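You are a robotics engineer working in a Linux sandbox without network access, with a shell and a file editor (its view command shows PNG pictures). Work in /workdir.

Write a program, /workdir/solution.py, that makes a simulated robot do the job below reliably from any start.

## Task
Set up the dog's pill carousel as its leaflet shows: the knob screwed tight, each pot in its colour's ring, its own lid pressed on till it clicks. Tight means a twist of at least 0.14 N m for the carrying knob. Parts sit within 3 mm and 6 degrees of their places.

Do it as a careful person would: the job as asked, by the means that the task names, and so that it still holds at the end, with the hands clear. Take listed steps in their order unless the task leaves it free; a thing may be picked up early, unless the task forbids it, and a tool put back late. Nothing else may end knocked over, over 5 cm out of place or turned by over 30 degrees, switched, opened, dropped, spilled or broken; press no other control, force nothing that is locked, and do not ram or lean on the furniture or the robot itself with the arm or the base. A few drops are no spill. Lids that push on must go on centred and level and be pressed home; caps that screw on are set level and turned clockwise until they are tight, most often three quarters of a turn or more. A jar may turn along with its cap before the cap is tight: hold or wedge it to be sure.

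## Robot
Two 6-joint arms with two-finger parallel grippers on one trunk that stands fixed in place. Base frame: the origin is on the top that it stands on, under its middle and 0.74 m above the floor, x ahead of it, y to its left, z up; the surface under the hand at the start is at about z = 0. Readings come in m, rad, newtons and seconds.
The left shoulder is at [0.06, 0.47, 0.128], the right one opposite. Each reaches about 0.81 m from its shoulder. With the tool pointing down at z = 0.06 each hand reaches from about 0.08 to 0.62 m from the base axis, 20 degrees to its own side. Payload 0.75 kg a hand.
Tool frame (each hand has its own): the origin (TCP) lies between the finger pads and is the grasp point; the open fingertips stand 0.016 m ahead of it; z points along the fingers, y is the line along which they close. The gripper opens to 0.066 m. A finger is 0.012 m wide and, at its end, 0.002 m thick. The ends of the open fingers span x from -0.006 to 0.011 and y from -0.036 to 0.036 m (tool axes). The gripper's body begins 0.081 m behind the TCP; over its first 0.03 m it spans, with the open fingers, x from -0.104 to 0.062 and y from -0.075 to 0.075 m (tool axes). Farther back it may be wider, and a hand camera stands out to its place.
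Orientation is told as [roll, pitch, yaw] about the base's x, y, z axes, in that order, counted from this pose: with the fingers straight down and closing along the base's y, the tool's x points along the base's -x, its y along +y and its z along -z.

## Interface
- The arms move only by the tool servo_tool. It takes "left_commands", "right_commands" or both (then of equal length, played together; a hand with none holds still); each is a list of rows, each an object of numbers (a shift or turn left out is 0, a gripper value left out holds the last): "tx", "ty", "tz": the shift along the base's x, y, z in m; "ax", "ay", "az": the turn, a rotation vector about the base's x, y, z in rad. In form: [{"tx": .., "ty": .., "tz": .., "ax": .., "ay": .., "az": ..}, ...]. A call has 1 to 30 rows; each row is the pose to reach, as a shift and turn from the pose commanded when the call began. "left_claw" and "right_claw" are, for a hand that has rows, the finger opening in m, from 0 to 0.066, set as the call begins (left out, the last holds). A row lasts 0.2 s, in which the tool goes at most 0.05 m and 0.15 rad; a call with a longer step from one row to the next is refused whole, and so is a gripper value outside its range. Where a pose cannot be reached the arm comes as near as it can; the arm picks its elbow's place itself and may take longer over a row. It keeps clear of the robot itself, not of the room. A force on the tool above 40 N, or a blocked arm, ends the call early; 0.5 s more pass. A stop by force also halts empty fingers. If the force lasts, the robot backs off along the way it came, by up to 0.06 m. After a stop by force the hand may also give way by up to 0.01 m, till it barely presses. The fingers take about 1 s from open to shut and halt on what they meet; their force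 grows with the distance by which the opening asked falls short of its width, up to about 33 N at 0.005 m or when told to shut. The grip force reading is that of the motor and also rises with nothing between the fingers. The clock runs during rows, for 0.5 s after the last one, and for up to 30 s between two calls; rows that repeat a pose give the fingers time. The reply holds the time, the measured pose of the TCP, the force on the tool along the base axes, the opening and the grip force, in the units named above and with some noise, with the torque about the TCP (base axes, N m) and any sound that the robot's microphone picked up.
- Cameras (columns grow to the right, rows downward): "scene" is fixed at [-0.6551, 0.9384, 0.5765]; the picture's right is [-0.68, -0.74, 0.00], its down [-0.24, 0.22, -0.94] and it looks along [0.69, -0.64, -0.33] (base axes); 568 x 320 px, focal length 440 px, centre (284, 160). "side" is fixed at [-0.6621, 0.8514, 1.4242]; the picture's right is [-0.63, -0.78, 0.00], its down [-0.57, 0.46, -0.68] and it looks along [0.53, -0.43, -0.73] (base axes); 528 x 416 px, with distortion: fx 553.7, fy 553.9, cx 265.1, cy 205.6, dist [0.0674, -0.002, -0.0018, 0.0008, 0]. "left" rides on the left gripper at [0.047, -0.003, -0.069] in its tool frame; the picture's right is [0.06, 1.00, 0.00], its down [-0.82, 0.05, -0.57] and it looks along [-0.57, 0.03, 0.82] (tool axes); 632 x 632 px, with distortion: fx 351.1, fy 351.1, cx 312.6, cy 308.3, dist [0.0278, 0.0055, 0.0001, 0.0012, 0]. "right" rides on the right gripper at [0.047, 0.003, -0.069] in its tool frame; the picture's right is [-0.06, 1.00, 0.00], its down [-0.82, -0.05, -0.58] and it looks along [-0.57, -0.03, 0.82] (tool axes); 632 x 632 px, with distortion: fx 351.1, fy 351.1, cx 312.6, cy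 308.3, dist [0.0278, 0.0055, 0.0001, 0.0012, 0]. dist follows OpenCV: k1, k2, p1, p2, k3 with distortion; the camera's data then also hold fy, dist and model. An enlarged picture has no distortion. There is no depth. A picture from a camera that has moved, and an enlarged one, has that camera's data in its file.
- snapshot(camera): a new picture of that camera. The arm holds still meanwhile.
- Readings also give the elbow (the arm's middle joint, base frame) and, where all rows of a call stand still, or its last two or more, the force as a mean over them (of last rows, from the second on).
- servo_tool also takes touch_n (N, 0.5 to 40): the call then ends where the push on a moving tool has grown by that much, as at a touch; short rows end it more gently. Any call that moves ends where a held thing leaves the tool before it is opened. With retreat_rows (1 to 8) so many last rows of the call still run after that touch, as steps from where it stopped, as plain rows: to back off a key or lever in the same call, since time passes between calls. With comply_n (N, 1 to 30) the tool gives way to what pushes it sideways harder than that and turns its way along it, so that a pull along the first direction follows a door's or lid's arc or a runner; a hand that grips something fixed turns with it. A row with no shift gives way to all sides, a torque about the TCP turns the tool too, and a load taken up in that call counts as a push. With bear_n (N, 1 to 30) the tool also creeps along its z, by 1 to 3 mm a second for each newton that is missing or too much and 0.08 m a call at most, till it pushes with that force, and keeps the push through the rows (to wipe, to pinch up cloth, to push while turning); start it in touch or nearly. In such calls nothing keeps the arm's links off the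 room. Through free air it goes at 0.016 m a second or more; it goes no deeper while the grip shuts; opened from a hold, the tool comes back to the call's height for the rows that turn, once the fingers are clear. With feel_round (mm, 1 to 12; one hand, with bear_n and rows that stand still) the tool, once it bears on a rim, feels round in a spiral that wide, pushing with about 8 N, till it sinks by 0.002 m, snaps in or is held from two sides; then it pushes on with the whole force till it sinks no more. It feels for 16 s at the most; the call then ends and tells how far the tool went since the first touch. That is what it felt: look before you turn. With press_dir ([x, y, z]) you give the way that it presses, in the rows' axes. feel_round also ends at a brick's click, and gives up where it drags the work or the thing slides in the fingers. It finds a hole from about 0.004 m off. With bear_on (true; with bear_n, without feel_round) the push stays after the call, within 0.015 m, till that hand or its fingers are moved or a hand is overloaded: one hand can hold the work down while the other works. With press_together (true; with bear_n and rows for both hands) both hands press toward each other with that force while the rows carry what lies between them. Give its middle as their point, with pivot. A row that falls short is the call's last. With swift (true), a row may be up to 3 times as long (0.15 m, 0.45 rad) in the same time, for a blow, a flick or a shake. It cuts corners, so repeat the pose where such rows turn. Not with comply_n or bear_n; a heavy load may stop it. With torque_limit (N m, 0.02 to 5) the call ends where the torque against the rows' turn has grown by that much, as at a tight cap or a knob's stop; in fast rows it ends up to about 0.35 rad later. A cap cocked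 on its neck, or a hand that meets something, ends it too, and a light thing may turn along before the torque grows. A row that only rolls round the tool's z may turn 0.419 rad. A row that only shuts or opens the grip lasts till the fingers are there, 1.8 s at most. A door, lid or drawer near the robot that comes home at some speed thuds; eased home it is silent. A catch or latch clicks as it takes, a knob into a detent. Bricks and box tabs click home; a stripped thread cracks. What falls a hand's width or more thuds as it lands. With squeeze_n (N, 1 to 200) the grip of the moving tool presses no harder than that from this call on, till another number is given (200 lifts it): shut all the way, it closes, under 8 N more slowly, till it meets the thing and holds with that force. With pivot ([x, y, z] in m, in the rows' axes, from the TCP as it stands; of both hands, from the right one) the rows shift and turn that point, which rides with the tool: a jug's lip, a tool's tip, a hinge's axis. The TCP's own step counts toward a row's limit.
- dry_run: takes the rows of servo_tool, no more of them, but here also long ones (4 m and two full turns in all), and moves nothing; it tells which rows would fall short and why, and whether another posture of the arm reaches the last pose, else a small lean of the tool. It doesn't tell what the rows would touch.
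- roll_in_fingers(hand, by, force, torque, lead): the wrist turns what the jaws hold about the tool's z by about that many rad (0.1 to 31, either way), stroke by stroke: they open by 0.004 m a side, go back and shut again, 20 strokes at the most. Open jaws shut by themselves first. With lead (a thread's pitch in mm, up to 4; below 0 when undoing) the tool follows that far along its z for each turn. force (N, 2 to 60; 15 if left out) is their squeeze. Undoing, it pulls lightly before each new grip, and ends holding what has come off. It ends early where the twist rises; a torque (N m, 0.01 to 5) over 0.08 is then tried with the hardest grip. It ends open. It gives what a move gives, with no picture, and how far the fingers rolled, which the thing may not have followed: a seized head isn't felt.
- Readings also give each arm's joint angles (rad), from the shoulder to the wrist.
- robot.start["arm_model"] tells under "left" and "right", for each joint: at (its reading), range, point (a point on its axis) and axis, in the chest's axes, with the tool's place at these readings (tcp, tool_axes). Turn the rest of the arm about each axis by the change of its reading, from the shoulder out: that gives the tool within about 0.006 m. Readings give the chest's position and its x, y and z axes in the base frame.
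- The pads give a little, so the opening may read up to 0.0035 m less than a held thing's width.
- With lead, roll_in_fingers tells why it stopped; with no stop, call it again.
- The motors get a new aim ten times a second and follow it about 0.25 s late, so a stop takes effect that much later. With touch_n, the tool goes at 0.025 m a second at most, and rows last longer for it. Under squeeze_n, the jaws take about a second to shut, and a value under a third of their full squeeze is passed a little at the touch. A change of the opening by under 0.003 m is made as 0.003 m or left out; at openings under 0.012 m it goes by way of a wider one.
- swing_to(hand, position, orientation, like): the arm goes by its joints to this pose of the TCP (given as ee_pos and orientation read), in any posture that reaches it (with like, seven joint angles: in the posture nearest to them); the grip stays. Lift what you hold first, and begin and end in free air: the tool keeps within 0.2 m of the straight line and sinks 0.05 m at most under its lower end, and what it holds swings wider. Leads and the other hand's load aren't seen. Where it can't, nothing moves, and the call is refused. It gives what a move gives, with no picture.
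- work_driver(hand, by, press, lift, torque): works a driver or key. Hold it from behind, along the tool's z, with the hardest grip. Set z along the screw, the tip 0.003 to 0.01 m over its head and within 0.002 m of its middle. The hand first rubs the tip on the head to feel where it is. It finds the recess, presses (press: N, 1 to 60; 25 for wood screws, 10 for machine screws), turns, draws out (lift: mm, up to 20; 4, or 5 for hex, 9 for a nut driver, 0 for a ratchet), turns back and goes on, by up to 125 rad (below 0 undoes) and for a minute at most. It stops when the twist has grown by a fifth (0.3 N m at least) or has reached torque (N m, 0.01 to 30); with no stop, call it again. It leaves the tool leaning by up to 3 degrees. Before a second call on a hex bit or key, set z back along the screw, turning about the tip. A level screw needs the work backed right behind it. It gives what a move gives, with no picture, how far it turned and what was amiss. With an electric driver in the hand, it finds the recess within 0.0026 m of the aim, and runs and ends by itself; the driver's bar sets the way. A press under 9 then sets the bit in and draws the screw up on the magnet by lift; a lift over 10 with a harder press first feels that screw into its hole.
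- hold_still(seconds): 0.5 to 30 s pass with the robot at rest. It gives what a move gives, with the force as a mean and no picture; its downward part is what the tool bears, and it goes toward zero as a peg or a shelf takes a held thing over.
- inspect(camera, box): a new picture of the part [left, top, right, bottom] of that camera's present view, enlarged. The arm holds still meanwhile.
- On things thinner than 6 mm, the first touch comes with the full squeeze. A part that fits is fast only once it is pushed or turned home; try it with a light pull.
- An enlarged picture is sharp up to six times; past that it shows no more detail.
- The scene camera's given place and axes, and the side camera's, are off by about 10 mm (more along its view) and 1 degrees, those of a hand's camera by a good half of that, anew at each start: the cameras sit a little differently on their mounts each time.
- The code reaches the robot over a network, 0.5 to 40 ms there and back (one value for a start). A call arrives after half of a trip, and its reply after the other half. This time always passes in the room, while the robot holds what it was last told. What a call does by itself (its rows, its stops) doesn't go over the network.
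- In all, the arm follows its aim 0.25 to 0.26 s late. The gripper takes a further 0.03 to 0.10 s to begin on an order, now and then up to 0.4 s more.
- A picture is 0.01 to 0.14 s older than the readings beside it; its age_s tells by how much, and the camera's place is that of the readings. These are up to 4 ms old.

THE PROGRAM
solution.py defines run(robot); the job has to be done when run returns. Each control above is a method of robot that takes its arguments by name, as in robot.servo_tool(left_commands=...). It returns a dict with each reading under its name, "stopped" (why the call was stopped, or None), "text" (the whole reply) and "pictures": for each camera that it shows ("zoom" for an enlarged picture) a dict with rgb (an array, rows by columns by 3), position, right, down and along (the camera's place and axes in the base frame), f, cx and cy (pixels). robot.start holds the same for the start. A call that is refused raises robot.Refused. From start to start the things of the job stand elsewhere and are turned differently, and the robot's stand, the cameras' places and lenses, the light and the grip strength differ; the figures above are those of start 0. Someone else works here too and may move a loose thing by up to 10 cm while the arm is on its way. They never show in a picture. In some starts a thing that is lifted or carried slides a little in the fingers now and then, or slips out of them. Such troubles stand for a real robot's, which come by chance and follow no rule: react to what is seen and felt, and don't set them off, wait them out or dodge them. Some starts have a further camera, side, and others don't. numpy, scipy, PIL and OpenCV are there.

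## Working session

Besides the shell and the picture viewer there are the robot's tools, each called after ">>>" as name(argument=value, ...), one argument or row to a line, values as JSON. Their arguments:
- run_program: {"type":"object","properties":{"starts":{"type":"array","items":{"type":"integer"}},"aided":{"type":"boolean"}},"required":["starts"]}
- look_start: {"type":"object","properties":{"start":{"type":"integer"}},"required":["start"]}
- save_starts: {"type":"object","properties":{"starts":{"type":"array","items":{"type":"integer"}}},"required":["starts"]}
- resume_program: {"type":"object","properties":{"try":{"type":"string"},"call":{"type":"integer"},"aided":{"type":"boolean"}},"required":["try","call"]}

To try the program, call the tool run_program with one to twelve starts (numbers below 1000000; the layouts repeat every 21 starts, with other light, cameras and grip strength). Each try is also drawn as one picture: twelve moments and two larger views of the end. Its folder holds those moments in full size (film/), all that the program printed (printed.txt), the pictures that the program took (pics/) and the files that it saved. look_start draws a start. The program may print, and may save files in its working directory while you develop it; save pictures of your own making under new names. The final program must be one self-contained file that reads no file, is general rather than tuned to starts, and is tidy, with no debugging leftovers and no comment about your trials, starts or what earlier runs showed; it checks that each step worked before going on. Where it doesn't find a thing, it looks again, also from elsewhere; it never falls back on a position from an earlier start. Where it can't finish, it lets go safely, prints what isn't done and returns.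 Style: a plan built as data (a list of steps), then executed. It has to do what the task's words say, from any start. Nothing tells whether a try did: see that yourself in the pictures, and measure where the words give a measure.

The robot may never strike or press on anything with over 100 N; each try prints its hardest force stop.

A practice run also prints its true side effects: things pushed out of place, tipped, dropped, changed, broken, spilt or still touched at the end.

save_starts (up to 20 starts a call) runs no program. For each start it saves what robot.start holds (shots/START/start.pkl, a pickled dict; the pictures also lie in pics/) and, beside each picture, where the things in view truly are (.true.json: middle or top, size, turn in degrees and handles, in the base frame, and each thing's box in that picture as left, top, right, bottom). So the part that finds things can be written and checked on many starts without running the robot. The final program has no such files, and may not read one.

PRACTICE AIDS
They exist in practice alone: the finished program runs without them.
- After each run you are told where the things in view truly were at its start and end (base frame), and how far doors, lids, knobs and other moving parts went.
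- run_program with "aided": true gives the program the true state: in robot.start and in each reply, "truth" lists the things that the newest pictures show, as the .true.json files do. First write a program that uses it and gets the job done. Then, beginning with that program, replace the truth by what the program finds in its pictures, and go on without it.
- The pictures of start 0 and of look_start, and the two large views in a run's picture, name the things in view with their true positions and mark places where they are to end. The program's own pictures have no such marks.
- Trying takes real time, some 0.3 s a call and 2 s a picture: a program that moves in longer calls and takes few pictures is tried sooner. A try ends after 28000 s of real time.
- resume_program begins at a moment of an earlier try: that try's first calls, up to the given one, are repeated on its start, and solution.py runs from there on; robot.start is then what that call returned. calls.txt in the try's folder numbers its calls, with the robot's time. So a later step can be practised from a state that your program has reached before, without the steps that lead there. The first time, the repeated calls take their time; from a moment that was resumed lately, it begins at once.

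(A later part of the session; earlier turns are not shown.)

```bash
cd /workdir && grep -E "TROUBLE|>>>|STEP|found|relay|direct" runs/049_start156/out.txt | sed 's/  #[0-9]*//g' | cut -c1-235 | awk 'NR<=95'
```

```text
STEP calibrate the arms 0
STEP survey the table 56
STEP have the base within reach 82
STEP screw the knob tight 82
the knob relay right 0.1 lean 1.0 at [ 0.463 -0.319  0.016] to [0.148 0.087 0.072] q [[0.01, 0.65, 1.59, 0.7, 1.1, 1.07], [1.11, 1.09, 0.79, 1.0, 1.49, -1.89]] t 197.2
the knob direct left 0.0 lean 0.0 at [0.141 0.09  0.039] to [0.337 0.009 0.097] q [[-1.36, 0.4, 1.63, 0.0, 1.11, 0.04], [-1.03, 0.9, 0.75, 0.0, 1.5, -0.03]] t 219.6
TROUBLE screw the knob tight the knob has moved 271.5 
STEP screw the knob tight 109
  found base [0.283 0.018 0.   ] 0.8
the knob direct left 0.0 lean 0.0 at [0.085 0.095 0.039] to [0.283 0.018 0.097] q [[-1.5, 0.36, 1.68, 0.0, 1.1, 0.07], [-1.11, 0.75, 1.0, 0.0, 1.39, 0.04]] t 282.6
STEP seat the purple pot 217
the purple pot direct left 0.8 lean 0.0 at [0.307 0.164 0.017] to [0.224 0.013 0.052] q [[-0.9, 0.5, 1.66, -0.0, 0.99, 0.85], [-1.23, 0.73, 1.2, 0.0, 1.21, -1.28]] t 527.1
STEP seat the pink pot 243
the pink pot direct left 0.76 lean 0.0 at [0.236 0.414 0.017] to [0.24  0.061 0.052] q [[-0.31, -0.12, 2.42, -0.0, 0.84, 0.04], [-1.16, 0.61, 1.4, 0.0, 1.13, -0.17]] t 569.7
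STEP seat the red pot 272
the red pot direct left 0.79 lean 0.0 at [0.098 0.214 0.017] to [0.288 0.078 0.052] q [[-1.42, 0.12, 2.18, 0.0, 0.84, -0.03], [-1.04, 0.63, 1.36, 0.0, 1.15, 0.82]] t 610.9
STEP seat the orange pot 297
the orange pot relay right 0.0 lean 0.0 at [ 0.246 -0.178  0.017] to [ 0.201 -0.088  0.032] q [[1.01, 0.37, 1.85, 0.0, 0.92, -0.04], [1.22, 0.53, 1.61, 0.0, 1.01, -0.0]] t 280.7
the orange pot direct left 1.52 lean 0.0 at [ 0.2   -0.088  0.017] to [0.332 0.05  0.052] q [[-1.32, 1.12, 0.55, 0.0, 1.47, -2.2], [-1.0, 0.78, 1.11, 0.0, 1.25, 1.22]] t 646.3
TROUBLE seat the orange pot the orange pot is not where it was 690.6 
STEP seat the orange pot 325
  found base [ 0.282  0.02  -0.   ] 0.62
  found the orange pot [ 0.203 -0.093  0.026] [ 0.29 -0.32  0.9 ] 0.85
the orange pot relay right 0.87 lean 0.0 at [ 0.203 -0.093  0.026] to [ 0.08  -0.117  0.032] q [[0.98, 0.45, 1.78, 0.57, 0.88, 1.49], [1.51, 0.38, 1.84, 0.0, 0.92, -0.06]] t 706.0
the orange pot direct left 1.63 lean 0.16 at [ 0.079 -0.119  0.017] to [0.333 0.051 0.053] q [[-1.54, 1.03, 0.72, -0.01, 1.23, 0.04], [-0.93, 0.8, 1.07, -0.16, 1.31, 1.85]] t 702.2
TROUBLE seat the orange pot the orange pot has moved 759.1 
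STEP seat the orange pot 358
  found base [0.282 0.02  0.   ] 0.59
the orange pot direct left 1.79 lean 0.08 at [ 0.027 -0.114  0.017] to [0.332 0.052 0.053] q [[-1.63, 1.1, 0.59, 0.0, 1.37, -0.06], [-0.97, 0.8, 1.07, -0.07, 1.31, 2.14]] t 765.7
STEP seat the yellow pot 390
the yellow pot direct left 0.87 lean 0.0 at [0.098 0.288 0.017] to [ 0.337 -0.001  0.052] q [[-1.36, -0.11, 2.42, 0.0, 0.84, 0.03], [-1.04, 0.96, 0.78, 0.0, 1.4, 2.05]] t 804.6
STEP seat the green pot 419
the green pot direct left 1.22 lean 0.0 at [0.469 0.19  0.017] to [ 0.301 -0.035  0.052] q [[-0.6, 0.8, 1.15, -0.0, 1.19, -0.6], [-1.13, 1.03, 0.65, 0.0, 1.46, -2.76]] t 848.6
STEP seat the blue pot 449
the blue pot direct left 0.85 lean 0.0 at [0.238 0.182 0.017] to [ 0.251 -0.03   0.052] q [[-1.02, 0.35, 1.88, 0.0, 0.91, 0.03], [-1.21, 0.92, 0.86, 0.0, 1.36, -1.79]] t 900.9
STEP press the purple lid on 475
the purple lid direct right 0.59 lean 0.0 at [ 0.171 -0.076  0.006] to [0.223 0.015 0.063] q [[1.3, 0.55, 1.62, -0.0, 0.97, -2.19], [1.25, 0.81, 1.02, -0.0, 1.31, 0.67]] t 763.2
TROUBLE press the purple lid on the base is not where it was 969.5 
STEP press the purple lid on 490
  found base [ 0.282  0.02  -0.   ] 0.66
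the purple lid direct right 0.54 lean 0.0 at [ 0.138 -0.088  0.006] to [0.224 0.012 0.064] q [[1.37, 0.51, 1.69, -0.0, 0.94, -0.03], [1.24, 0.8, 1.03, 0.0, 1.31, 1.53]] t 997.6
TROUBLE press the purple lid on the base is not where it was 1015.2 
STEP press the purple lid on 516
  found base [ 0.282  0.019 -0.   ] 0.64
the purple lid direct right 0.99 lean 0.08 at [ 0.081 -0.089  0.006] to [0.223 0.013 0.064] q [[1.51, 0.45, 1.79, 0.01, 0.82, -0.06], [1.27, 0.78, 1.07, -0.08, 1.27, 1.24]] t 1042.0
TROUBLE press the purple lid on the base is not where it was 1059.5 
STEP press the purple lid on 541
  found base [ 0.282  0.019 -0.   ] 0.64
the purple lid direct right 1.17 lean 0.0 at [ 0.204 -0.151  0.006] to [0.223 0.015 0.064] q [[1.15, 0.41, 1.86, 0.0, 0.88, -0.08], [1.25, 0.81, 1.02, 0.0, 1.31, 0.32]] t 1085.2
TROUBLE press the purple lid on the base is not where it was 1100.8 
STEP press the purple lid on 566
  found base [ 0.282  0.02  -0.   ] 0.66
the purple lid direct right 1.19 lean 0.24 at [ 0.142 -0.152  0.006] to [0.221 0.013 0.065] q [[1.31, 0.23, 2.13, 0.04, 0.55, -0.13], [1.32, 0.7, 1.22, -0.21, 1.08, 1.0]] t 1126.7
TROUBLE press the purple lid on the base is not where it was 1146.1 
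STEP press the purple lid on 592
  found base [ 0.282  0.019 -0.   ] 0.64
the purple lid direct left 1.17 lean 0.0 at [ 0.111 -0.03   0.006] to [0.223 0.011 0.064] q [[-1.47, 0.84, 1.13, 0.0, 1.18, -0.6], [-1.23, 0.72, 1.17, 0.0, 1.25, -0.59]] t 1158.9
TROUBLE press the purple lid on the purple lid has moved 1180.5 
STEP press the purple lid on 607
  found base [ 0.282  0.02  -0.   ] 0.59
the purple lid direct left 3.24 lean 0.32 at [ 0.059 -0.025  0.006] to [0.227 0.013 0.064] q [[-1.45, 0.91, 1.02, -0.29, 1.36, -1.02], [-1.11, 0.84, 0.99, -0.27, 1.49, -0.95]] t 1187.4
>>> fake the purple lid heard before release: 
>>> heard after release: snap
TROUBLE press the purple lid on the base is not where it was 1227.2 
STEP press the pink lid on 640
  found base [ 0.282  0.02  -0.   ] 0.65
the pink lid direct right 0.92 lean 0.08 at [ 0.335 -0.26   0.006] to [0.24  0.06  0.064] q [[0.65, 0.44, 1.8, -0.0, 0.98, -0.04], [1.23, 0.95, 0.76, 0.04, 1.36, 2.56]] t 1237.5
TROUBLE press the pink lid on the base is not where it was 1262.0 
STEP press the pink lid on 660
  found base [ 0.282  0.02  -0.   ] 0.71
the pink lid direct right 1.48 lean 0.0 at [ 0.17  -0.181  0.006] to [0.24  0.061 0.064] q [[1.21, 0.3, 2.01, 0.0, 0.83, -0.02], [1.24, 1.03, 0.62, 0.0, 1.49, 2.23]] t 1287.9
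TROUBLE press the pink lid on the base is not where it was 1307.6 
STEP press the pink lid on 685
  found base [ 0.282  0.02  -0.   ] 0.65
the pink lid direct left 1.19 lean 0.24 at [ 0.109 -0.119  0.006] to [0.239 0.063 0.065] q [[-1.48, 0.99, 0.86, -0.02, 1.05, 0.1], [-1.16, 0.45, 1.62, -0.0, 0.83, 0.01]] t 1321.0
TROUBLE press the pink lid on the pink lid has moved 1341.7 
STEP press the pink lid on 700
  found base [ 0.282  0.02  -0.   ] 0.55
the pink lid direct right 1.73 lean 0.08 at [ 0.058 -0.113  0.006] to [0.239 0.065 0.064] q [[1.58, 0.38, 1.89, -0.0, 0.79, 0.0], [1.23, 0.97, 0.72, 0.04, 1.38, -0.58]] t 1345.2
TROUBLE press the pink lid on the pink lid has moved 1356.8 
STEP press the pink lid on 708
  found base [ 0.282  0.02  -0.   ] 0.66
the pink lid direct left 1.9 lean 0.16 at [ 0.109 -0.118  0.006] to [0.239 0.062 0.065] q [[-1.5, 1.06, 0.72, 0.05, 1.21, -0.3], [-1.12, 0.51, 1.52, -0.1, 0.98, 0.62]] t 1368.4
TROUBLE press the pink lid on the pink lid has moved 1372.4 
STEP press the pink lid on 716
  found base [ 0.281  0.02  -0.   ] 0.55
the pink lid direct right 1.93 lean 0.08 at [ 0.058 -0.113  0.006] to [0.239 0.06  0.064] q [[1.54, 0.46, 1.78, 0.06, 0.97, 0.63], [1.23, 0.95, 0.76, 0.04, 1.36, 2.56]] t 1376.1
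TROUBLE press the pink lid on the pink lid has moved 1387.7 
STEP press the pink lid on 724
  found base [0.282 0.02  0.   ] 0.68
the pink lid direct left 2.08 lean 0.4 at [ 0.109 -0.118  0.006] to [0.239 0.065 0.066] q [[-1.42, 0.91, 1.05, -0.25, 0.85, 0.62], [-1.02, 0.44, 1.67, -0.42, 0.8, 1.1]] t 1399.0
TROUBLE press the pink lid on the pink lid has moved 1403.0 
STEP press the red lid on 732
  found base [ 0.282  0.02  -0.   ] 0.63
the red lid relay right 0.0 lean 0.0 at [ 0.416 -0.222  0.006] to [ 0.14  -0.088  0.019] q [[0.61, 0.63, 1.49, 0.0, 1.02, 0.08], [1.36, 0.51, 1.7, 0.0, 0.94, -0.03]] t 1406.4
```

```bash
cd /workdir && for s in 154 2 11; do echo "== $s"; grep -E ">>>|snap|  press|  seat the .* lid" runs/049_start$s/out.txt | sed 's/  #[0-9]*//g' | awk '/>>> (fake|half|click)/{printf "\n%s |", $0; next} />>> heard/{printf " after:%s%s |", $5,$6; next} /!!/{printf " SNAP"; next} /  press/{printf " p%s", $2; next} /seat the/{gsub(/\[/,"[ "); printf " z=%s", $10}'; echo; done
```

```text
== 154

>>> fake the purple lid heard before release:  | after:snap | z=1.6 p8 p14 SNAP p20 z=-1.7 SNAP
>>> half the pink lid heard before release: snap | after:snap | z=0.8 p8 p14 p20 p25 p29 p33 p36 z=1.1 SNAP
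>>> click the red lid heard before release: snap | after:snap | z=0.7 p8 p14 p20 p25 p29 p33 p36 z=0.9
>>> half the orange lid heard before release:  | after: | z=1.2 p8 p14 p20 SNAP p25 z=0.8
>>> fake the yellow lid heard before release:  | after:snap | z=1.4 p8 p14 SNAP p20 z=0.3 SNAP
>>> click the green lid heard before release: snap | after:snap | z=0.5 p8 p14 p20 p25 p29 p33 p36 z=0.4
>>> half the blue lid heard before release:  | after: | z=1.8 p8 p14 p20 SNAP p25 z=0.3 z=-2. z=1. z=1. z=0.8 z=0.4 z=0.1 z=0.1
== 2

>>> fake the blue lid heard before release:  | after:snap | z=1.9 p8 p14 SNAP p20 z=0.8
>>> half the purple lid heard before release:  | after: | z=1.5 p8 p14 p20 SNAP p25 z=0.6 SNAP
>>> click the pink lid heard before release: snap | after:snap | z=0.8 p8 p14 p20 p25 p29 p33 p36 z=1.
>>> half the red lid heard before release:  | SNAP after:snap | z=0.6 p8 p14 p20 p25 p29 p33 p36 z=0.7
>>> fake the orange lid heard before release:  | after:snap | z=1.8 p8 p14 p20 SNAP p25 z=0.8 SNAP
>>> click the yellow lid heard before release: snap | after:snap | z=0.4 p8 p14 p20 p25 p29 p33 p36 z=0.7 SNAP
>>> half the green lid heard before release: snap | after:snap | z=0.4 p8 p14 p20 p25 p29 p33 p36 z=0.6 z=0.6 z=-1.9 z=0.6 z=0.4 z=0.5 z=0.5 z=0.8
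== 11

>>> fake the purple lid heard before release:  | after:snap | z=-0.4 p8 p14 p20 SNAP p25 z=0.8
>>> half the pink lid heard before release:  | after: | z=2.1 p8 p14 SNAP p20 z=0.9 SNAP
>>> click the red lid heard before release: snap | after:snap | z=0.7 p8 p14 p20 p25 p29 p33 p36 z=0.5
>>> half the orange lid heard before release:  | after: | z=1.5 p8 p14 SNAP p20 z=-2.
>>> fake the yellow lid heard before release:  | after:snap | z=2. p8 p14 p20 SNAP p25 z=0.8 SNAP
>>> click the green lid heard before release: snap | after:snap | z=0.3 p8 p14 p20 p25 p29 p33 p36 z=0.6 SNAP
>>> half the blue lid heard before release: snap | after:snap | z=0.4 p8 p14 p20 p25 p29 p33 p36 z=-1.9 z=-0.2 z=0.8 z=0. z=-2.2 z=0.7 z=0.5 z=-1.2
```

View /workdir/runs/049_start156/film.png

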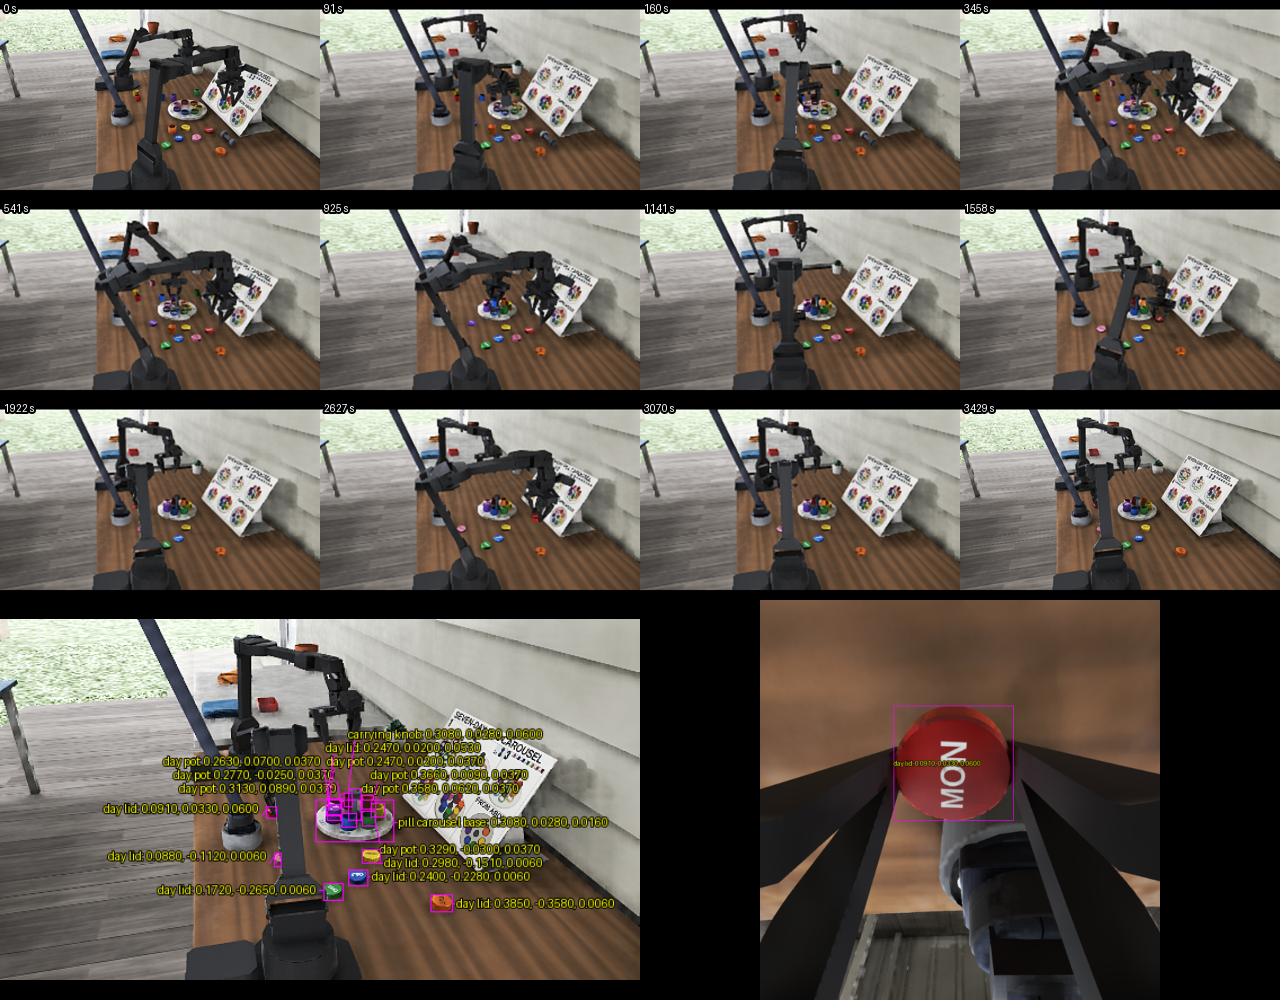

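```bash
cd /workdir; ls; wc -l src/*; grep -n -i -E "calib|agree" runs/049_start156/out.txt | head -50
```

```text
dev
pics
runs
shots
solution.py
src
src_bak_019
src_bak_027
src_bak_029
src_bak_033
src_bak_034
src_bak_035b
src_bak_037
src_bak_038
src_bak_040
src_bak_049
start0
  224 src/p1_head.py
  271 src/p2_vision.py
  338 src/p3_arm.py
  240 src/p4_bench.py
  209 src/p5_job.py
  279 src/p6_hands.py
  375 src/p7_steps.py
 1936 total
1:STEP calibrate the arms 0
4:  #4calib left 0.75 0.1 [0.3501 0.0103] [-0.95  0.73  0.67 -0.03  1.83 -0.94]
5:  #7calib left 0.86 0.21 [0.3472 0.014 ] [-1.23  0.19  1.88  0.89  0.51  1.94]
6:  #11calib left 0.8 0.32 [0.3475 0.013 ] [-0.71  0.2   1.87 -0.93  0.6  -1.77]
7:  #14calib left 0.72 0.51 [0.3483 0.0128] [-1.02  0.85  0.31  0.06  1.79  2.83]
8:  #16calib left 0.78 0.5 [0.3483 0.0127] [-0.45  0.29  1.54 -0.62  1.21  1.52]
9:  #18calib left 0.79 0.59 [0.3484 0.0128] [-1.55  0.23  1.62  0.6   1.14 -1.42]
10:  #21calib left 0.75 0.67 [0.3484 0.0128] [-1.56  0.53  1.17  0.81  1.47  1.47]
11:  #23calib left 0.81 1.33 [0.3485 0.0129] [-0.99 -0.14  2.01 -0.05  0.68  0.1 ]
12:  #26calib left 0.86 1.28 [0.3484 0.013 ] [-0.9   0.47  1.26 -0.21  1.07 -2.58]
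13:  #28  #30  #32  #34calib right 0.8 0.32 [ 0.3801 -0.005 ] [ 0.95  0.29  1.08 -0.1   1.85  0.01]
14:  #37calib right 0.78 0.34 [0.3803 0.0024] [0.9  0.2  1.88 0.37 0.29 2.67]
15:  #41calib right 0.79 0.33 [0.3249 0.0168] [ 1.13  0.43  1.77 -1.01  0.36 -1.84]
16:  #44calib right 0.82 0.89 [0.3268 0.0156] [1.08 1.13 0.26 0.   1.75 2.82]
17:  #47calib right 0.81 0.88 [0.3304 0.0134] [ 1.05  1.1   0.3   0.    1.73 -2.77]
18:  #49calib right 0.73 0.9 [0.3269 0.015 ] [ 0.72  0.02  1.88  0.5   0.83 -0.97]
19:  #51calib right 0.84 2.56 [0.3306 0.013 ] [ 1.46  0.44  1.54 -0.64  0.99  1.44]
20:  #53calib right 0.79 1.42 [0.3305 0.0129] [0.67 0.74 1.25 0.86 1.18 1.36]
21:  #56calib right 0.82 1.13 [0.3265 0.015 ] [ 1.52  0.69  1.15 -0.82  1.34 -1.41]
22:agree [-0.02436043 -0.02201881] 10.385789510794844
```

```bash
cd /workdir; cat src/p1_head* src/p3_arm*
```

```text
"""Set up a seven-day pill carousel: screw the knob on, seat the pots, press the lids on.

The arms are soft and their readings are off by several degrees, so each arm first calibrates
itself by looking at the carousel's base. Every later grasp and insertion is then steered by
fitting the outlines of the parts, which are all solids of revolution, to the hand camera's picture.
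Units are metres, radians and newtons; poses are 4 x 4 matrices.
"""
from collections import namedtuple
from contextlib import suppress
from copy import copy, deepcopy
from dataclasses import dataclass, field
from itertools import chain, groupby

import cv2
import numpy as np
from scipy.optimize import least_squares
from scipy.spatial.transform import Rotation


class Trouble(Exception):
    """A step did not go as planned."""


def cheapest(options):
    return min(options, key=lambda option: option.cost)


# ------------------------------------------------------------------------------ geometry

UP = np.array([0.0, 0.0, 1.0])
FINGERS_DOWN = np.diag([-1.0, 1.0, -1.0])
YAWS = np.arange(-np.pi, np.pi, np.pi / 18)
inv = np.linalg.inv
norm = np.linalg.norm


def turn(vector):
    return Rotation.from_rotvec(vector).as_matrix()


def turn_vector(matrix):
    return Rotation.from_matrix(matrix).as_rotvec()


def about(axis, angle):
    """Rotation matrices about the x (0), y (1) or z (2) axis, for any array of angles."""
    i, j = (axis + 1) % 3, (axis + 2) % 3
    matrix = np.zeros(np.shape(angle) + (3, 3))
    matrix[..., axis, axis] = 1
    matrix[..., i, i] = matrix[..., j, j] = np.cos(angle)
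    matrix[..., j, i] = np.sin(angle)
    matrix[..., i, j] = -np.sin(angle)
    return matrix


def pose(position=(0, 0, 0), rotation=np.eye(3)):
    matrix = np.zeros(np.broadcast_shapes(np.shape(position)[:-1], np.shape(rotation)[:-2]) + (4, 4))
    matrix[..., :3, :3], matrix[..., :3, 3], matrix[..., 3, 3] = rotation, position, 1
    return matrix


def twist(six):
    """The pose given by a shift and a rotation vector."""
    return pose(six[:3], turn(six[3:]))


def untwist(matrix):
    return np.concatenate([matrix[..., :3, 3], turn_vector(matrix[..., :3, :3])], -1)


def steps(start, goals):
    """The shifts and turns, along and about the base's axes, that lead from one pose to others."""
    return np.c_[goals[:, :3, 3] - start[:3, 3], turn_vector(goals[:, :3, :3] @ start[:3, :3].T)]


def placed(matrix, points):
    return points @ np.swapaxes(matrix[..., :3, :3], -1, -2) + matrix[..., None, :3, 3]


def raised(matrix, height):
    return pose(UP * height) @ matrix


def unit(vector):
    return vector / norm(vector)


def heading(vector):
    return np.arctan2(vector[1], vector[0])


def swing(start, end):
    """The shortest rotation that takes one unit vector to another."""
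    return Rotation.align_vectors([end], [start])[0].as_matrix()


def tilt(matrix):
    """How far a pose's z axis is from pointing up."""
    return np.arccos(np.clip(matrix[2, 2], -1, 1))


def level(matrix):
    """The nearest pose that stands upright on the table."""
    return pose(matrix[:3, 3] * [1, 1, 0], about(2, heading(matrix[:3, 0])))


def hand_axes(yaw, lean):
    """Tool axes with the fingers closing level; lean > 0 draws the tips back towards the camera's side."""
    return about(2, yaw) @ about(1, lean) @ FINGERS_DOWN


# ------------------------------------------------------------------------------ the parts

COLOURS = ("red", "orange", "yellow", "green", "blue", "purple", "pink")
# Each colour's range of hue, that range where the picture is overexposed, and its least saturation.
LOOKS = {"red": ((-12, 10), (-12, 10), 0.55), "orange": ((10, 35), (10, 50), 0.68), "yellow": ((37, 70), (50, 70), 0.5),
         "green": ((80, 170), (80, 170), 0.35), "blue": ((200, 243), (190, 243), 0.42),
         "purple": ((248, 300), (248, 292), 0.35), "pink": ((305, 356), (292, 356), 0.21)}

# A part is a list of convex pieces, each a profile of (height, radius) from its underside up.
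BASE_RADIUS, BASE_TOP, RING_TOP, RING_CIRCLE, STUD_TOP = 0.106, 0.02, 0.032, 0.061, 0.032
DISC = [(0.0054, 0.1047), (0.0067, BASE_RADIUS), (0.0182, BASE_RADIUS), (BASE_TOP, 0.1042)]
RING = [(BASE_TOP, 0.0218), (RING_TOP, 0.0218)]
FLUTED_HEAD = [(0.0575, 0.0076), (0.0634, 0.0158), (0.076, 0.0158), (0.0788, 0.013)]
SHAPES = {
    "pot": [[(0, 0.0174), (0.0006, 0.018), (0.033, 0.018), (0.034, 0.017)]],
    "lid": [[(0, 0.0212), (0.011, 0.0212), (0.0121, 0.0201)]],
    "knob": [[(0, 0.0178), (0.0096, 0.018), (0.0136, 0.014)], [(0.0136, 0.008), (0.0575, 0.008)], FLUTED_HEAD],
}
HEIGHT = {kind: pieces[-1][-1][0] for kind, pieces in SHAPES.items()}
RADIUS = {kind: max(r for piece in pieces for _, r in piece) for kind, pieces in SHAPES.items()}

Solid = namedtuple("Solid", "pose profile colour")


def ring_pose(colour):
    """Where a colour's ring is on the base; the days run clockwise."""
    angle = np.pi / 2 - COLOURS.index(colour) * 2 * np.pi / len(COLOURS)
    return pose([RING_CIRCLE * np.cos(angle), RING_CIRCLE * np.sin(angle), 0])


def base_solids(where=np.eye(4)):
    return [Solid(where, DISC, "white")] + [Solid(where @ ring_pose(c), RING, c) for c in COLOURS]


def part_solids(kind, colour, where=np.eye(4)):
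    return [Solid(where, profile, colour) for profile in SHAPES[kind]]


def shifted(matrix, solids):
    return [solid._replace(pose=matrix @ solid.pose) for solid in solids]


def bounds(solid):
    """Bottom, top and radius of the cylinder that encloses a solid."""
    return solid.profile[0][0], solid.profile[-1][0], max(r for _, r in solid.profile)


def rim_points(profile, count):
    angle = np.linspace(0, 2 * np.pi, count, endpoint=False)
    return np.vstack([np.c_[r * np.cos(angle), r * np.sin(angle), np.full(count, z)] for z, r in profile])


def distance_to(solid, points):
    """Signed distance of points from the cylinder that encloses a solid."""
    bottom, top, radius = bounds(solid)
    local = (points - solid.pose[:3, 3]) @ solid.pose[:3, :3]
    out = np.hypot(local[..., 0], local[..., 1]) - radius
    beyond = np.maximum(bottom - local[..., 2], local[..., 2] - top)
    return np.hypot(np.maximum(out, 0), np.maximum(beyond, 0)) + np.minimum(np.maximum(out, beyond), 0)


def hides(solid, eye, points):
    """Which points lie behind or inside a solid's cylinder, as seen from the eye."""
    bottom, top, radius = bounds(solid)
    start = (eye - solid.pose[:3, 3]) @ solid.pose[:3, :3]
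    ray = (points - eye) @ solid.pose[:3, :3] + 1e-12
    a, b = (ray[:, :2] ** 2).sum(1), ray[:, :2] @ start[:2]
    root = np.sqrt(np.maximum(b * b - a * (start[:2] @ start[:2] - radius ** 2), 0))
    ends = (np.array([[bottom], [top]]) - start[2]) / ray[:, 2]
    enter = np.maximum(np.maximum((-b - root) / a, ends.min(0)), 0)
    leave = np.minimum(np.minimum((-b + root) / a, ends.max(0)), 0.995)
    return enter < leave


# ------------------------------------------------------------------------------ the hand

OPEN = 0.066
TIP = np.array([0.0025, 0.0, 0.016])
# A finger's sections in the tool frame: z, least x, greatest x, thickness.
FINGER = [(0.016, -0.006, 0.011, 0.003), (-0.03, -0.014, 0.019, 0.02), (-0.081, -0.022, 0.027, 0.028)]
# Boxes in the tool frame: the gripper's body, the bracket behind it, the camera and the wrist.
HAND_BOXES = [((-0.035, -0.075, -0.111), (0.04, 0.075, -0.081)), ((-0.13, -0.025, -0.15), (-0.035, 0.025, -0.092)),
              ((0.035, -0.02, -0.111), (0.062, 0.02, -0.069)), ((-0.04, -0.04, -0.22), (0.04, 0.04, -0.111))]


def finger_points(opening, side, depths, margins=0.0):
    """Points on one finger (side is +1 or -1) at these depths in the tool frame, with a margin at each."""
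    z, *sizes = np.array(FINGER[::-1]).T
    low, high, thick = (np.interp(depths, z, size) + way * margins for size, way in zip(sizes, (-1, 1, 1)))
    return np.array([(x, side * (opening / 2 + y), depth) for depth, a, b, c in zip(depths, low, high, thick)
                     for x, y in [(a, 0), (b, 0), (a, c / 2), (b, c / 2), *((x, c) for x in np.linspace(a, b, 4))]])


def box_points(low, high):
    axes = [np.linspace(a, b, 2 + int((b - a) / 0.028)) for a, b in zip(low, high)]
    points = np.stack(np.meshgrid(*axes), -1).reshape(-1, 3)
    return points[(np.isclose(points, low) | np.isclose(points, high)).any(1)]


BODY_POINTS = np.vstack([box_points(*box) for box in HAND_BOXES])


def both_fingers(opening):
    """Points on both fingers, with a margin that grows from the tips up."""
    up = np.array([0, 0.008, 0.016, 0.026, 0.036, 0.046, 0.056, 0.066, 0.078])
    margins = np.minimum(0.06 * up + 1.6 * up ** 2, 0.008)
    return np.vstack([finger_points(opening, side, TIP[2] - up, margins) for side in (1, -1)])


def lowest(tools, points):
    """The height of the lowest of these points of the hand, at each tool pose."""
    return placed(tools, points)[..., 2].min(-1)

# ------------------------------------------------------------------------------ the arms

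ROW_KEYS = ("tx", "ty", "tz", "ax", "ay", "az")
MOST_ROWS = 30
MOST_BIAS = 0.05
FRICTION = np.array([0.003, 0.01, 0.006, 0.001, 0.001, 0.002])
FINEST = np.array([0.0008, 0.0008, 0.001, 0.002, 0.002, 0.004])
# Joint ranges used in planning, and the angles that no path may pass.
# Shoulder and elbow are counted from the stretched, upright arm.
JOINT_LOW = np.array([-2.9, -1.2, 0.22, -2.2, 0.25, -2.95])
JOINT_HIGH = np.array([2.9, 1.38, 2.82, 2.2, 2.14, 2.95])
JOINT_END = np.array([3.0, 1.4, 2.88, 3.0, 2.165, 3.0])
JOINT_STIFFNESS = np.array([430, 430, 150, 55, 55, 25])
# An arm's errors: six joint offsets, the camera's shift and turn on its mount, three sag factors.
ERROR_MEAN = np.r_[np.zeros(12), 0.005, 0.005, 0.004]
ERROR_DOUBT = np.r_[0.025, 0.012, 0.015, 0.04, 0.04, 0.04,
                    0.004, 0.004, 0.008, 0.008, 0.008, 0.008,
                    0.008, 0.004, 0.003]


class Arm:
    """One arm. Poses and joint angles are true ones, corrected for the arm's errors, unless called read."""

    def __init__(self, robot, side):
        self.robot, self.side, self.reply = robot, side, robot.start
        model = robot.start["arm_model"][side]
        shoulder, elbow, wrist = (np.array(model["point"][k]) for k in (1, 3, 5))
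        self.shoulder = shoulder + robot.start["chest position"]
        self.lengths = norm(elbow - shoulder), norm(wrist - elbow), norm(model["tcp"] - wrist)
        self.inward = -np.sign(self.shoulder[1])
        self.guard = Solid(pose(self.shoulder * [1, 1, 0] + [0.004, 0, 0]), [(-0.1, 0.111), (0.08, 0.111)], None)
        self.mount = inv(self.read_pose()) @ camera_pose(robot.start["pictures"][side])
        self.errors = ERROR_MEAN.copy()
        self.calibrated = False
        self.opening = OPEN
        self.load = self.in_hand = self.span = None
        self.heard = ""
        self.command, self.adrift = self.read_q, True
        # A joint rests off its command by a bias, give or take a band for its friction in the way it last went.
        self.bias, self.band, self.way = np.zeros(6), FRICTION, np.zeros(6)

    # ---- kinematics

    @staticmethod
    def links(q):
        """Axes of the upper arm, forearm, wrist and tool; the z axis of each points along it."""
        upper = about(2, q[..., 0]) @ about(1, q[..., 1])
        fore = upper @ about(1, q[..., 2])
        wrist = fore @ about(2, q[..., 3]) @ about(1, q[..., 4])
        return upper, fore, wrist, wrist @ about(2, q[..., 5])

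    def forward(self, q):
        upper, fore, _, tool = self.links(q)
        reach = sum(link[..., 2] * size for link, size in zip((upper, fore, tool), self.lengths))
        return pose(self.shoulder + reach, tool)

    def inverse(self, tool):
        """Joint angles for tool poses, with the elbow up; a pose too far away gives a stretched elbow."""
        upper, fore, hand = self.lengths
        wrist = tool[..., :3, 3] - tool[..., :3, 2] * hand - self.shoulder
        waist = np.arctan2(wrist[..., 1], wrist[..., 0])
        elbow = np.arccos(np.clip(((wrist ** 2).sum(-1) - upper ** 2 - fore ** 2) / (2 * upper * fore), -1, 0.985))
        shoulder = (np.arctan2(np.hypot(wrist[..., 0], wrist[..., 1]), wrist[..., 2])
                    - np.arctan2(fore * np.sin(elbow), upper + fore * np.cos(elbow)))
        rest = np.swapaxes(about(2, waist) @ about(1, shoulder + elbow), -1, -2) @ tool[..., :3, :3]
        return np.stack([waist, shoulder, elbow, np.arctan2(rest[..., 1, 2], rest[..., 0, 2]),
                         np.arccos(np.clip(rest[..., 2, 2], -1, 1)), np.arctan2(rest[..., 2, 1], -rest[..., 2, 0])], -1)

    def reaches(self, tool):
        q = self.inverse(tool) - self.errors[:6]
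        return ((q > JOINT_LOW) & (q < JOINT_HIGH)).all(-1)

    def guard_gap(self, tools, points):
        """How far these points of the hand stay from the zone round the arm's foot that the robot will not enter."""
        return distance_to(self.guard, placed(self.forward(self.inverse(tools) - self.errors[:6]), points)).min(-1)

    def correction(self, q, errors):
        """What has to be added to joint readings: their offsets and the sag under the arm's weight."""
        upper, fore, wrist, tool = self.links(q)
        hand = np.cross(tool[..., 2], -UP)
        sag = np.zeros(q.shape)
        sag[..., 2] = errors[12] * ((np.cross(fore[..., 2], -UP) + 0.2 * hand) * upper[..., 1]).sum(-1)
        sag[..., 3] = errors[13] * (hand * fore[..., 2]).sum(-1)
        sag[..., 4] = errors[14] * (hand * wrist[..., 1]).sum(-1)
        return errors[:6] + sag

    def lead(self, q, way=0):
        """How far commands have to lead the joints: for the arm's weight, and for friction in the way they go."""
        forearm = np.sin(q[..., 1] + q[..., 2])
        lever = self.lengths[0] * np.sin(q[..., 1]) + self.lengths[1] * forearm
        lead = np.zeros(q.shape) + self.band * way
        lead[..., 1] = (2.5 * lead[..., 1] - 0.044) * lever
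        lead[..., 2] -= 0.011 * forearm
        return lead + self.bias

    def true_camera(self, read_q, errors):
        return self.forward(read_q + self.correction(read_q, errors)) @ self.mount @ twist(errors[6:12])

    def read_pose(self):
        rotation = Rotation.from_euler("xyz", self.reply[f"{self.side}_orientation"]).as_matrix()
        return pose(self.reply[f"{self.side}_ee_pos"], rotation @ FINGERS_DOWN)

    @property
    def read_q(self):
        return self.inverse(self.read_pose())

    @property
    def q(self):
        return self.read_q + self.correction(self.read_q, self.errors)

    @property
    def poise(self):
        """The command that would hold the arm where it is, with no push."""
        return self.read_q + self.lead(self.read_q)

    @property
    def pose(self):
        return self.forward(self.q)

    @property
    def camera(self):
        """The camera's pose in the tool frame."""
        return self.mount @ twist(self.errors[6:12])

    @property
    def width(self):
        return self.reply[f"{self.side}_grip_width"]

    @property
    def holding(self):
        return self.load is not None and self.width > self.span - 0.007

    @property
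    def torque(self):
        """The twist about the upright that the hand meets."""
        return self.reply[f"{self.side}_moment"][2]

    def tips_at(self, point):
        """The tool pose, turned as it is now, that has the fingertips at a point."""
        return pose(point, self.pose[:3, :3]) @ pose(-TIP)

    # ---- looking

    def look(self):
        """A picture from this hand, with the fingers masked; view.tool is the tool's pose at that moment."""
        view = View(self.robot.snapshot(camera=self.side)["pictures"][self.side])
        view.read_q = self.inverse(view.pose @ inv(self.mount))
        view.pose = self.true_camera(view.read_q, self.errors)
        view.tool = view.pose @ inv(self.camera)
        if self.load:
            self.load.pose = view.tool @ self.in_hand
        depths = np.linspace(FINGER[0][0], FINGER[-1][0], 12)
        fingers = [placed(view.tool, finger_points(self.width, side, depths)) for side in (1, -1)]
        view.fingers = view.shadow(fingers, 4 if self.calibrated else 12)
        log('  pic', _dump(None, self.side))
        return view

    # ---- moving

    def note(self, reply):
        self.reply = reply
        self.heard += f" {reply.get('heard', '')}"

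    def servo(self, commands, **options):
        """Play a list of joint commands in one call. Returns why it ended early, or None."""
        rows = steps(self.forward(self.command), self.forward(np.asarray(commands)))
        options[f"{self.side}_commands"] = [dict(zip(ROW_KEYS, map(float, row))) for row in rows]
        self.note(self.robot.servo_tool(**options))
        stopped = self.reply["stopped"] or next((why for key, why in self.reply.items() if "out of reach" in key), None)
        self.command = commands[-1]
        if stopped or "bear_n" in options:
            self.command, self.adrift = self.poise, True
        if self.reply.get('heard') or stopped: log('  !!', self.side, self.reply['clock'], self.reply.get('heard'), str(stopped)[:110], self.read_q.round(2))
        return stopped

    def spaced(self, path, step):
        """Evenly spaced joint positions along a path, at most step (m) and three times that (rad) apart."""
        fine = np.vstack([np.linspace(a, b, 8, endpoint=False) for a, b in zip(path, path[1:])] + [path[-1:]])
        tools = self.forward(fine)
        moves = untwist(inv(tools[:-1]) @ tools[1:])
        length = np.r_[0, np.cumsum(np.maximum(norm(moves[:, :3], axis=1), norm(moves[:, 3:], axis=1) / 3) + 1e-9)]
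        marks = np.linspace(0, length[-1], int(np.ceil(length[-1] / step)) + 1)
        return np.stack([np.interp(marks, length, joint) for joint in fine.T], -1)

    def follow(self, path, step=0.032, free=True):
        """Go through true joint positions, leading each joint by its friction in the way it has to go.

        A move that ends in free air shows how far the joints fall short, and the leads are adjusted by that.
        """
        self.anchor()
        path = np.clip(path - self.correction(path, self.errors), -JOINT_END, JOINT_END)
        path = self.spaced(np.vstack([self.read_q, path]), step)
        ways, last, way = [], path[0], np.zeros(6)
        for q in path[1:]:
            moving = np.abs(q - last) > FINEST
            way, last = np.where(moving, np.sign(q - last), way), np.where(moving, q, last)
            ways.append(way)
        commands = path[1:] + self.lead(path[1:], np.array(ways))
        self.play(np.vstack([commands, commands[-1:]]))
        if free:
            short = path[-1] - self.read_q
            turned = (way * self.way < 0) & (np.abs(path[-1] - path[0]).max() < 0.05)
            self.band = np.clip(self.band + turned * np.clip(0.2 * (way * short - 0.001), -0.002, 0.001), 0, 0.015)
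            unexplained = self.command - self.read_q - self.lead(path[-1], way)
            self.bias = np.clip(self.bias + 0.75 * unexplained, -MOST_BIAS, MOST_BIAS)
            if np.abs(self.bias).max() > 0.025: log('  bias', self.bias.round(3))
        self.way = np.where(way != 0, way, self.way)

    def play(self, commands):
        """Send joint commands in as many calls as they need, with no row longer than is allowed."""
        rows = [self.command]
        for command in commands:
            rows.extend(self.spaced(np.array([rows[-1], command]), 0.045)[1:])
        for first in range(1, len(rows), MOST_ROWS):
            stopped = self.servo(rows[first:first + MOST_ROWS])
            if stopped:
                raise Trouble(f"the {self.side} arm was stopped: {stopped}")

    def anchor(self):
        """After a stop the robot's command is not known, so command the present pose outright."""
        if self.adrift:
            command = self.poise
            goal = self.forward(command)
            angles = Rotation.from_matrix(goal[:3, :3] @ FINGERS_DOWN).as_euler("xyz")
            with suppress(self.robot.Refused):
                self.note(self.robot.swing_to(hand=self.side, like=self.reply[f"{self.side}_joint angles"],
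                                              position=goal[:3, 3].tolist(), orientation=angles.tolist()))
                self.command, self.adrift = command, False
            log('  anchor', self.adrift, self.reply.get('stopped'), ((self.poise - command) * 1000).round(1))

    def miss(self, goal):
        """How far the fingertips are from where they are to be; height counts less, a turn with a lever of 5 cm."""
        error = steps(goal @ pose(TIP), (self.pose @ pose(TIP))[None])[0]
        return max(norm(error[:3] * [1, 1, 0.5]), 0.05 * norm(error[3:5]))

    def settle(self, goal, within, tries=6):
        """Correct the tool's pose in free air until it is that near the goal.

        It always arrives from above, so that friction acts alike each time and the joints are free to go on down.
        """
        for _ in range(tries):
            if self.miss(goal) < within and self.way[1] > 0:
                return
            self.follow(self.inverse(np.array([raised(goal, 0.018), goal])), 0.006)
            log('    settle', ((self.pose - goal)[:3, 3] * 1000).round(1), round(self.miss(goal) * 1000, 1))

    def slide(self, goal, step=0.01, free=True):
        """Move the tool along a straight line."""
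        start = self.pose
        shift, rotation = goal[:3, 3] - start[:3, 3], turn_vector(goal[:3, :3] @ start[:3, :3].T)
        shares = np.linspace(0, 1, 3 + int(norm(shift) / 0.01 + norm(rotation) / 0.05))[1:, None]
        tools = pose(start[:3, 3] + shares * shift, turn(shares * rotation) @ start[:3, :3])
        self.follow(self.inverse(tools), step, free)

    def press(self, force):
        """Bear straight down on what the tool touches, by leading each joint for the torque that it lacks."""
        felt = np.r_[self.reply[f"{self.side}_contact_force"], self.reply[f"{self.side}_moment"]]
        levers = steps(self.forward(self.read_q), self.forward(self.read_q + 1e-5 * np.eye(6))) / 1e-5
        change = levers @ (felt - [0, 0, force, 0, 0, 0]) / JOINT_STIFFNESS
        self.play(self.command + np.outer([0.5, 1, 1], change))

    def sink(self, force):
        """Bear down until the tool goes no deeper."""
        for _ in range(6):
            before = self.pose[2, 3]
            self.press(force)
            if before - self.pose[2, 3] < 0.0006:
                return

    def feel_in(self):
        """Feel round on a rim until the held thing drops in."""
        self.servo([self.command] * 4, bear_n=12, feel_round=4, press_dir=[0, 0, -1])

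    def lower_to_touch(self):
        """Creep down until something is met."""
        self.servo([self.command] * 15, bear_n=5, press_dir=[0, 0, -1])

    def relax(self):
        """Stop pushing, but stay in touch."""
        self.anchor()
        self.play([self.inverse(raised(self.forward(self.poise), -0.0007))] * 2)

    def claw(self, opening, **options):
        """Set the fingers' opening, with the arm at rest, and wait until they are there."""
        if abs(opening - self.opening) > 0.001:
            self.opening = float(opening)
            self.servo([self.command] * 4, **{f"{self.side}_claw": self.opening}, **options)

    def grip(self, span):
        """Shut the fingers; tells whether they met something of that width."""
        self.claw(0, squeeze_n=200)
        self.span = span
        return abs(self.width - span + 0.0015) < 0.004


Solution = namedtuple("Solution", "cost errors base breaks misfit")


def solve_errors(arm, sightings):
    """The arm's errors that best explain its sightings of the base, each (read joints, base as seen, weights).

    The base may have been moved between two sightings, so breaks in the series are tried as well.
    """
    joints, seen, weights = (np.array(column) for column in zip(*sightings))

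    def solve(breaks, errors):
        period = np.searchsorted(sorted(breaks), np.arange(len(seen)), side="right")
        found = arm.true_camera(joints, errors) @ seen
        rough = np.array([found[period == k][0] for k in range(len(breaks) + 1)])
        start = np.r_[errors, np.c_[rough[:, :2, 3], np.arctan2(rough[:, 1, 0], rough[:, 0, 0])].ravel()]

        def bases(x):
            flat = x[len(errors):].reshape(-1, 3)
            return pose(flat * [1, 1, 0], about(2, flat[:, 2]))

        def misfit(x):
            gaps = untwist(inv(arm.true_camera(joints, x[:len(errors)]) @ seen) @ bases(x)[period])
            return np.r_[(weights @ gaps[..., None]).ravel(), (x[:len(errors)] - ERROR_MEAN) / ERROR_DOUBT]

        fit = least_squares(misfit, start, x_scale=0.01, loss="soft_l1", f_scale=2, max_nfev=30)
        cost = fit.cost + 15 * len(breaks)
        return Solution(cost, fit.x[:len(errors)], bases(fit.x)[-1], breaks, np.mean(fit.fun ** 2))

    best = solve([], arm.errors)
    while best.misfit > 3 and len(best.breaks) < min(2, len(seen) - 1):
        other = cheapest(solve(best.breaks + [k], ERROR_MEAN) for k in range(1, len(seen)) if k not in best.breaks)
        if other.cost >= best.cost:
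            break
        best = other
    return best


def sighting(view, fit):
    """What solve_errors needs to know about one fit of the base."""
    spread = inv(fit.information + np.eye(6)) + np.diag([2e-4] * 3 + [1e-3] * 3) ** 2
    return view.read_q, inv(view.pose) @ fit.pose, np.linalg.cholesky(inv(spread)).T
```

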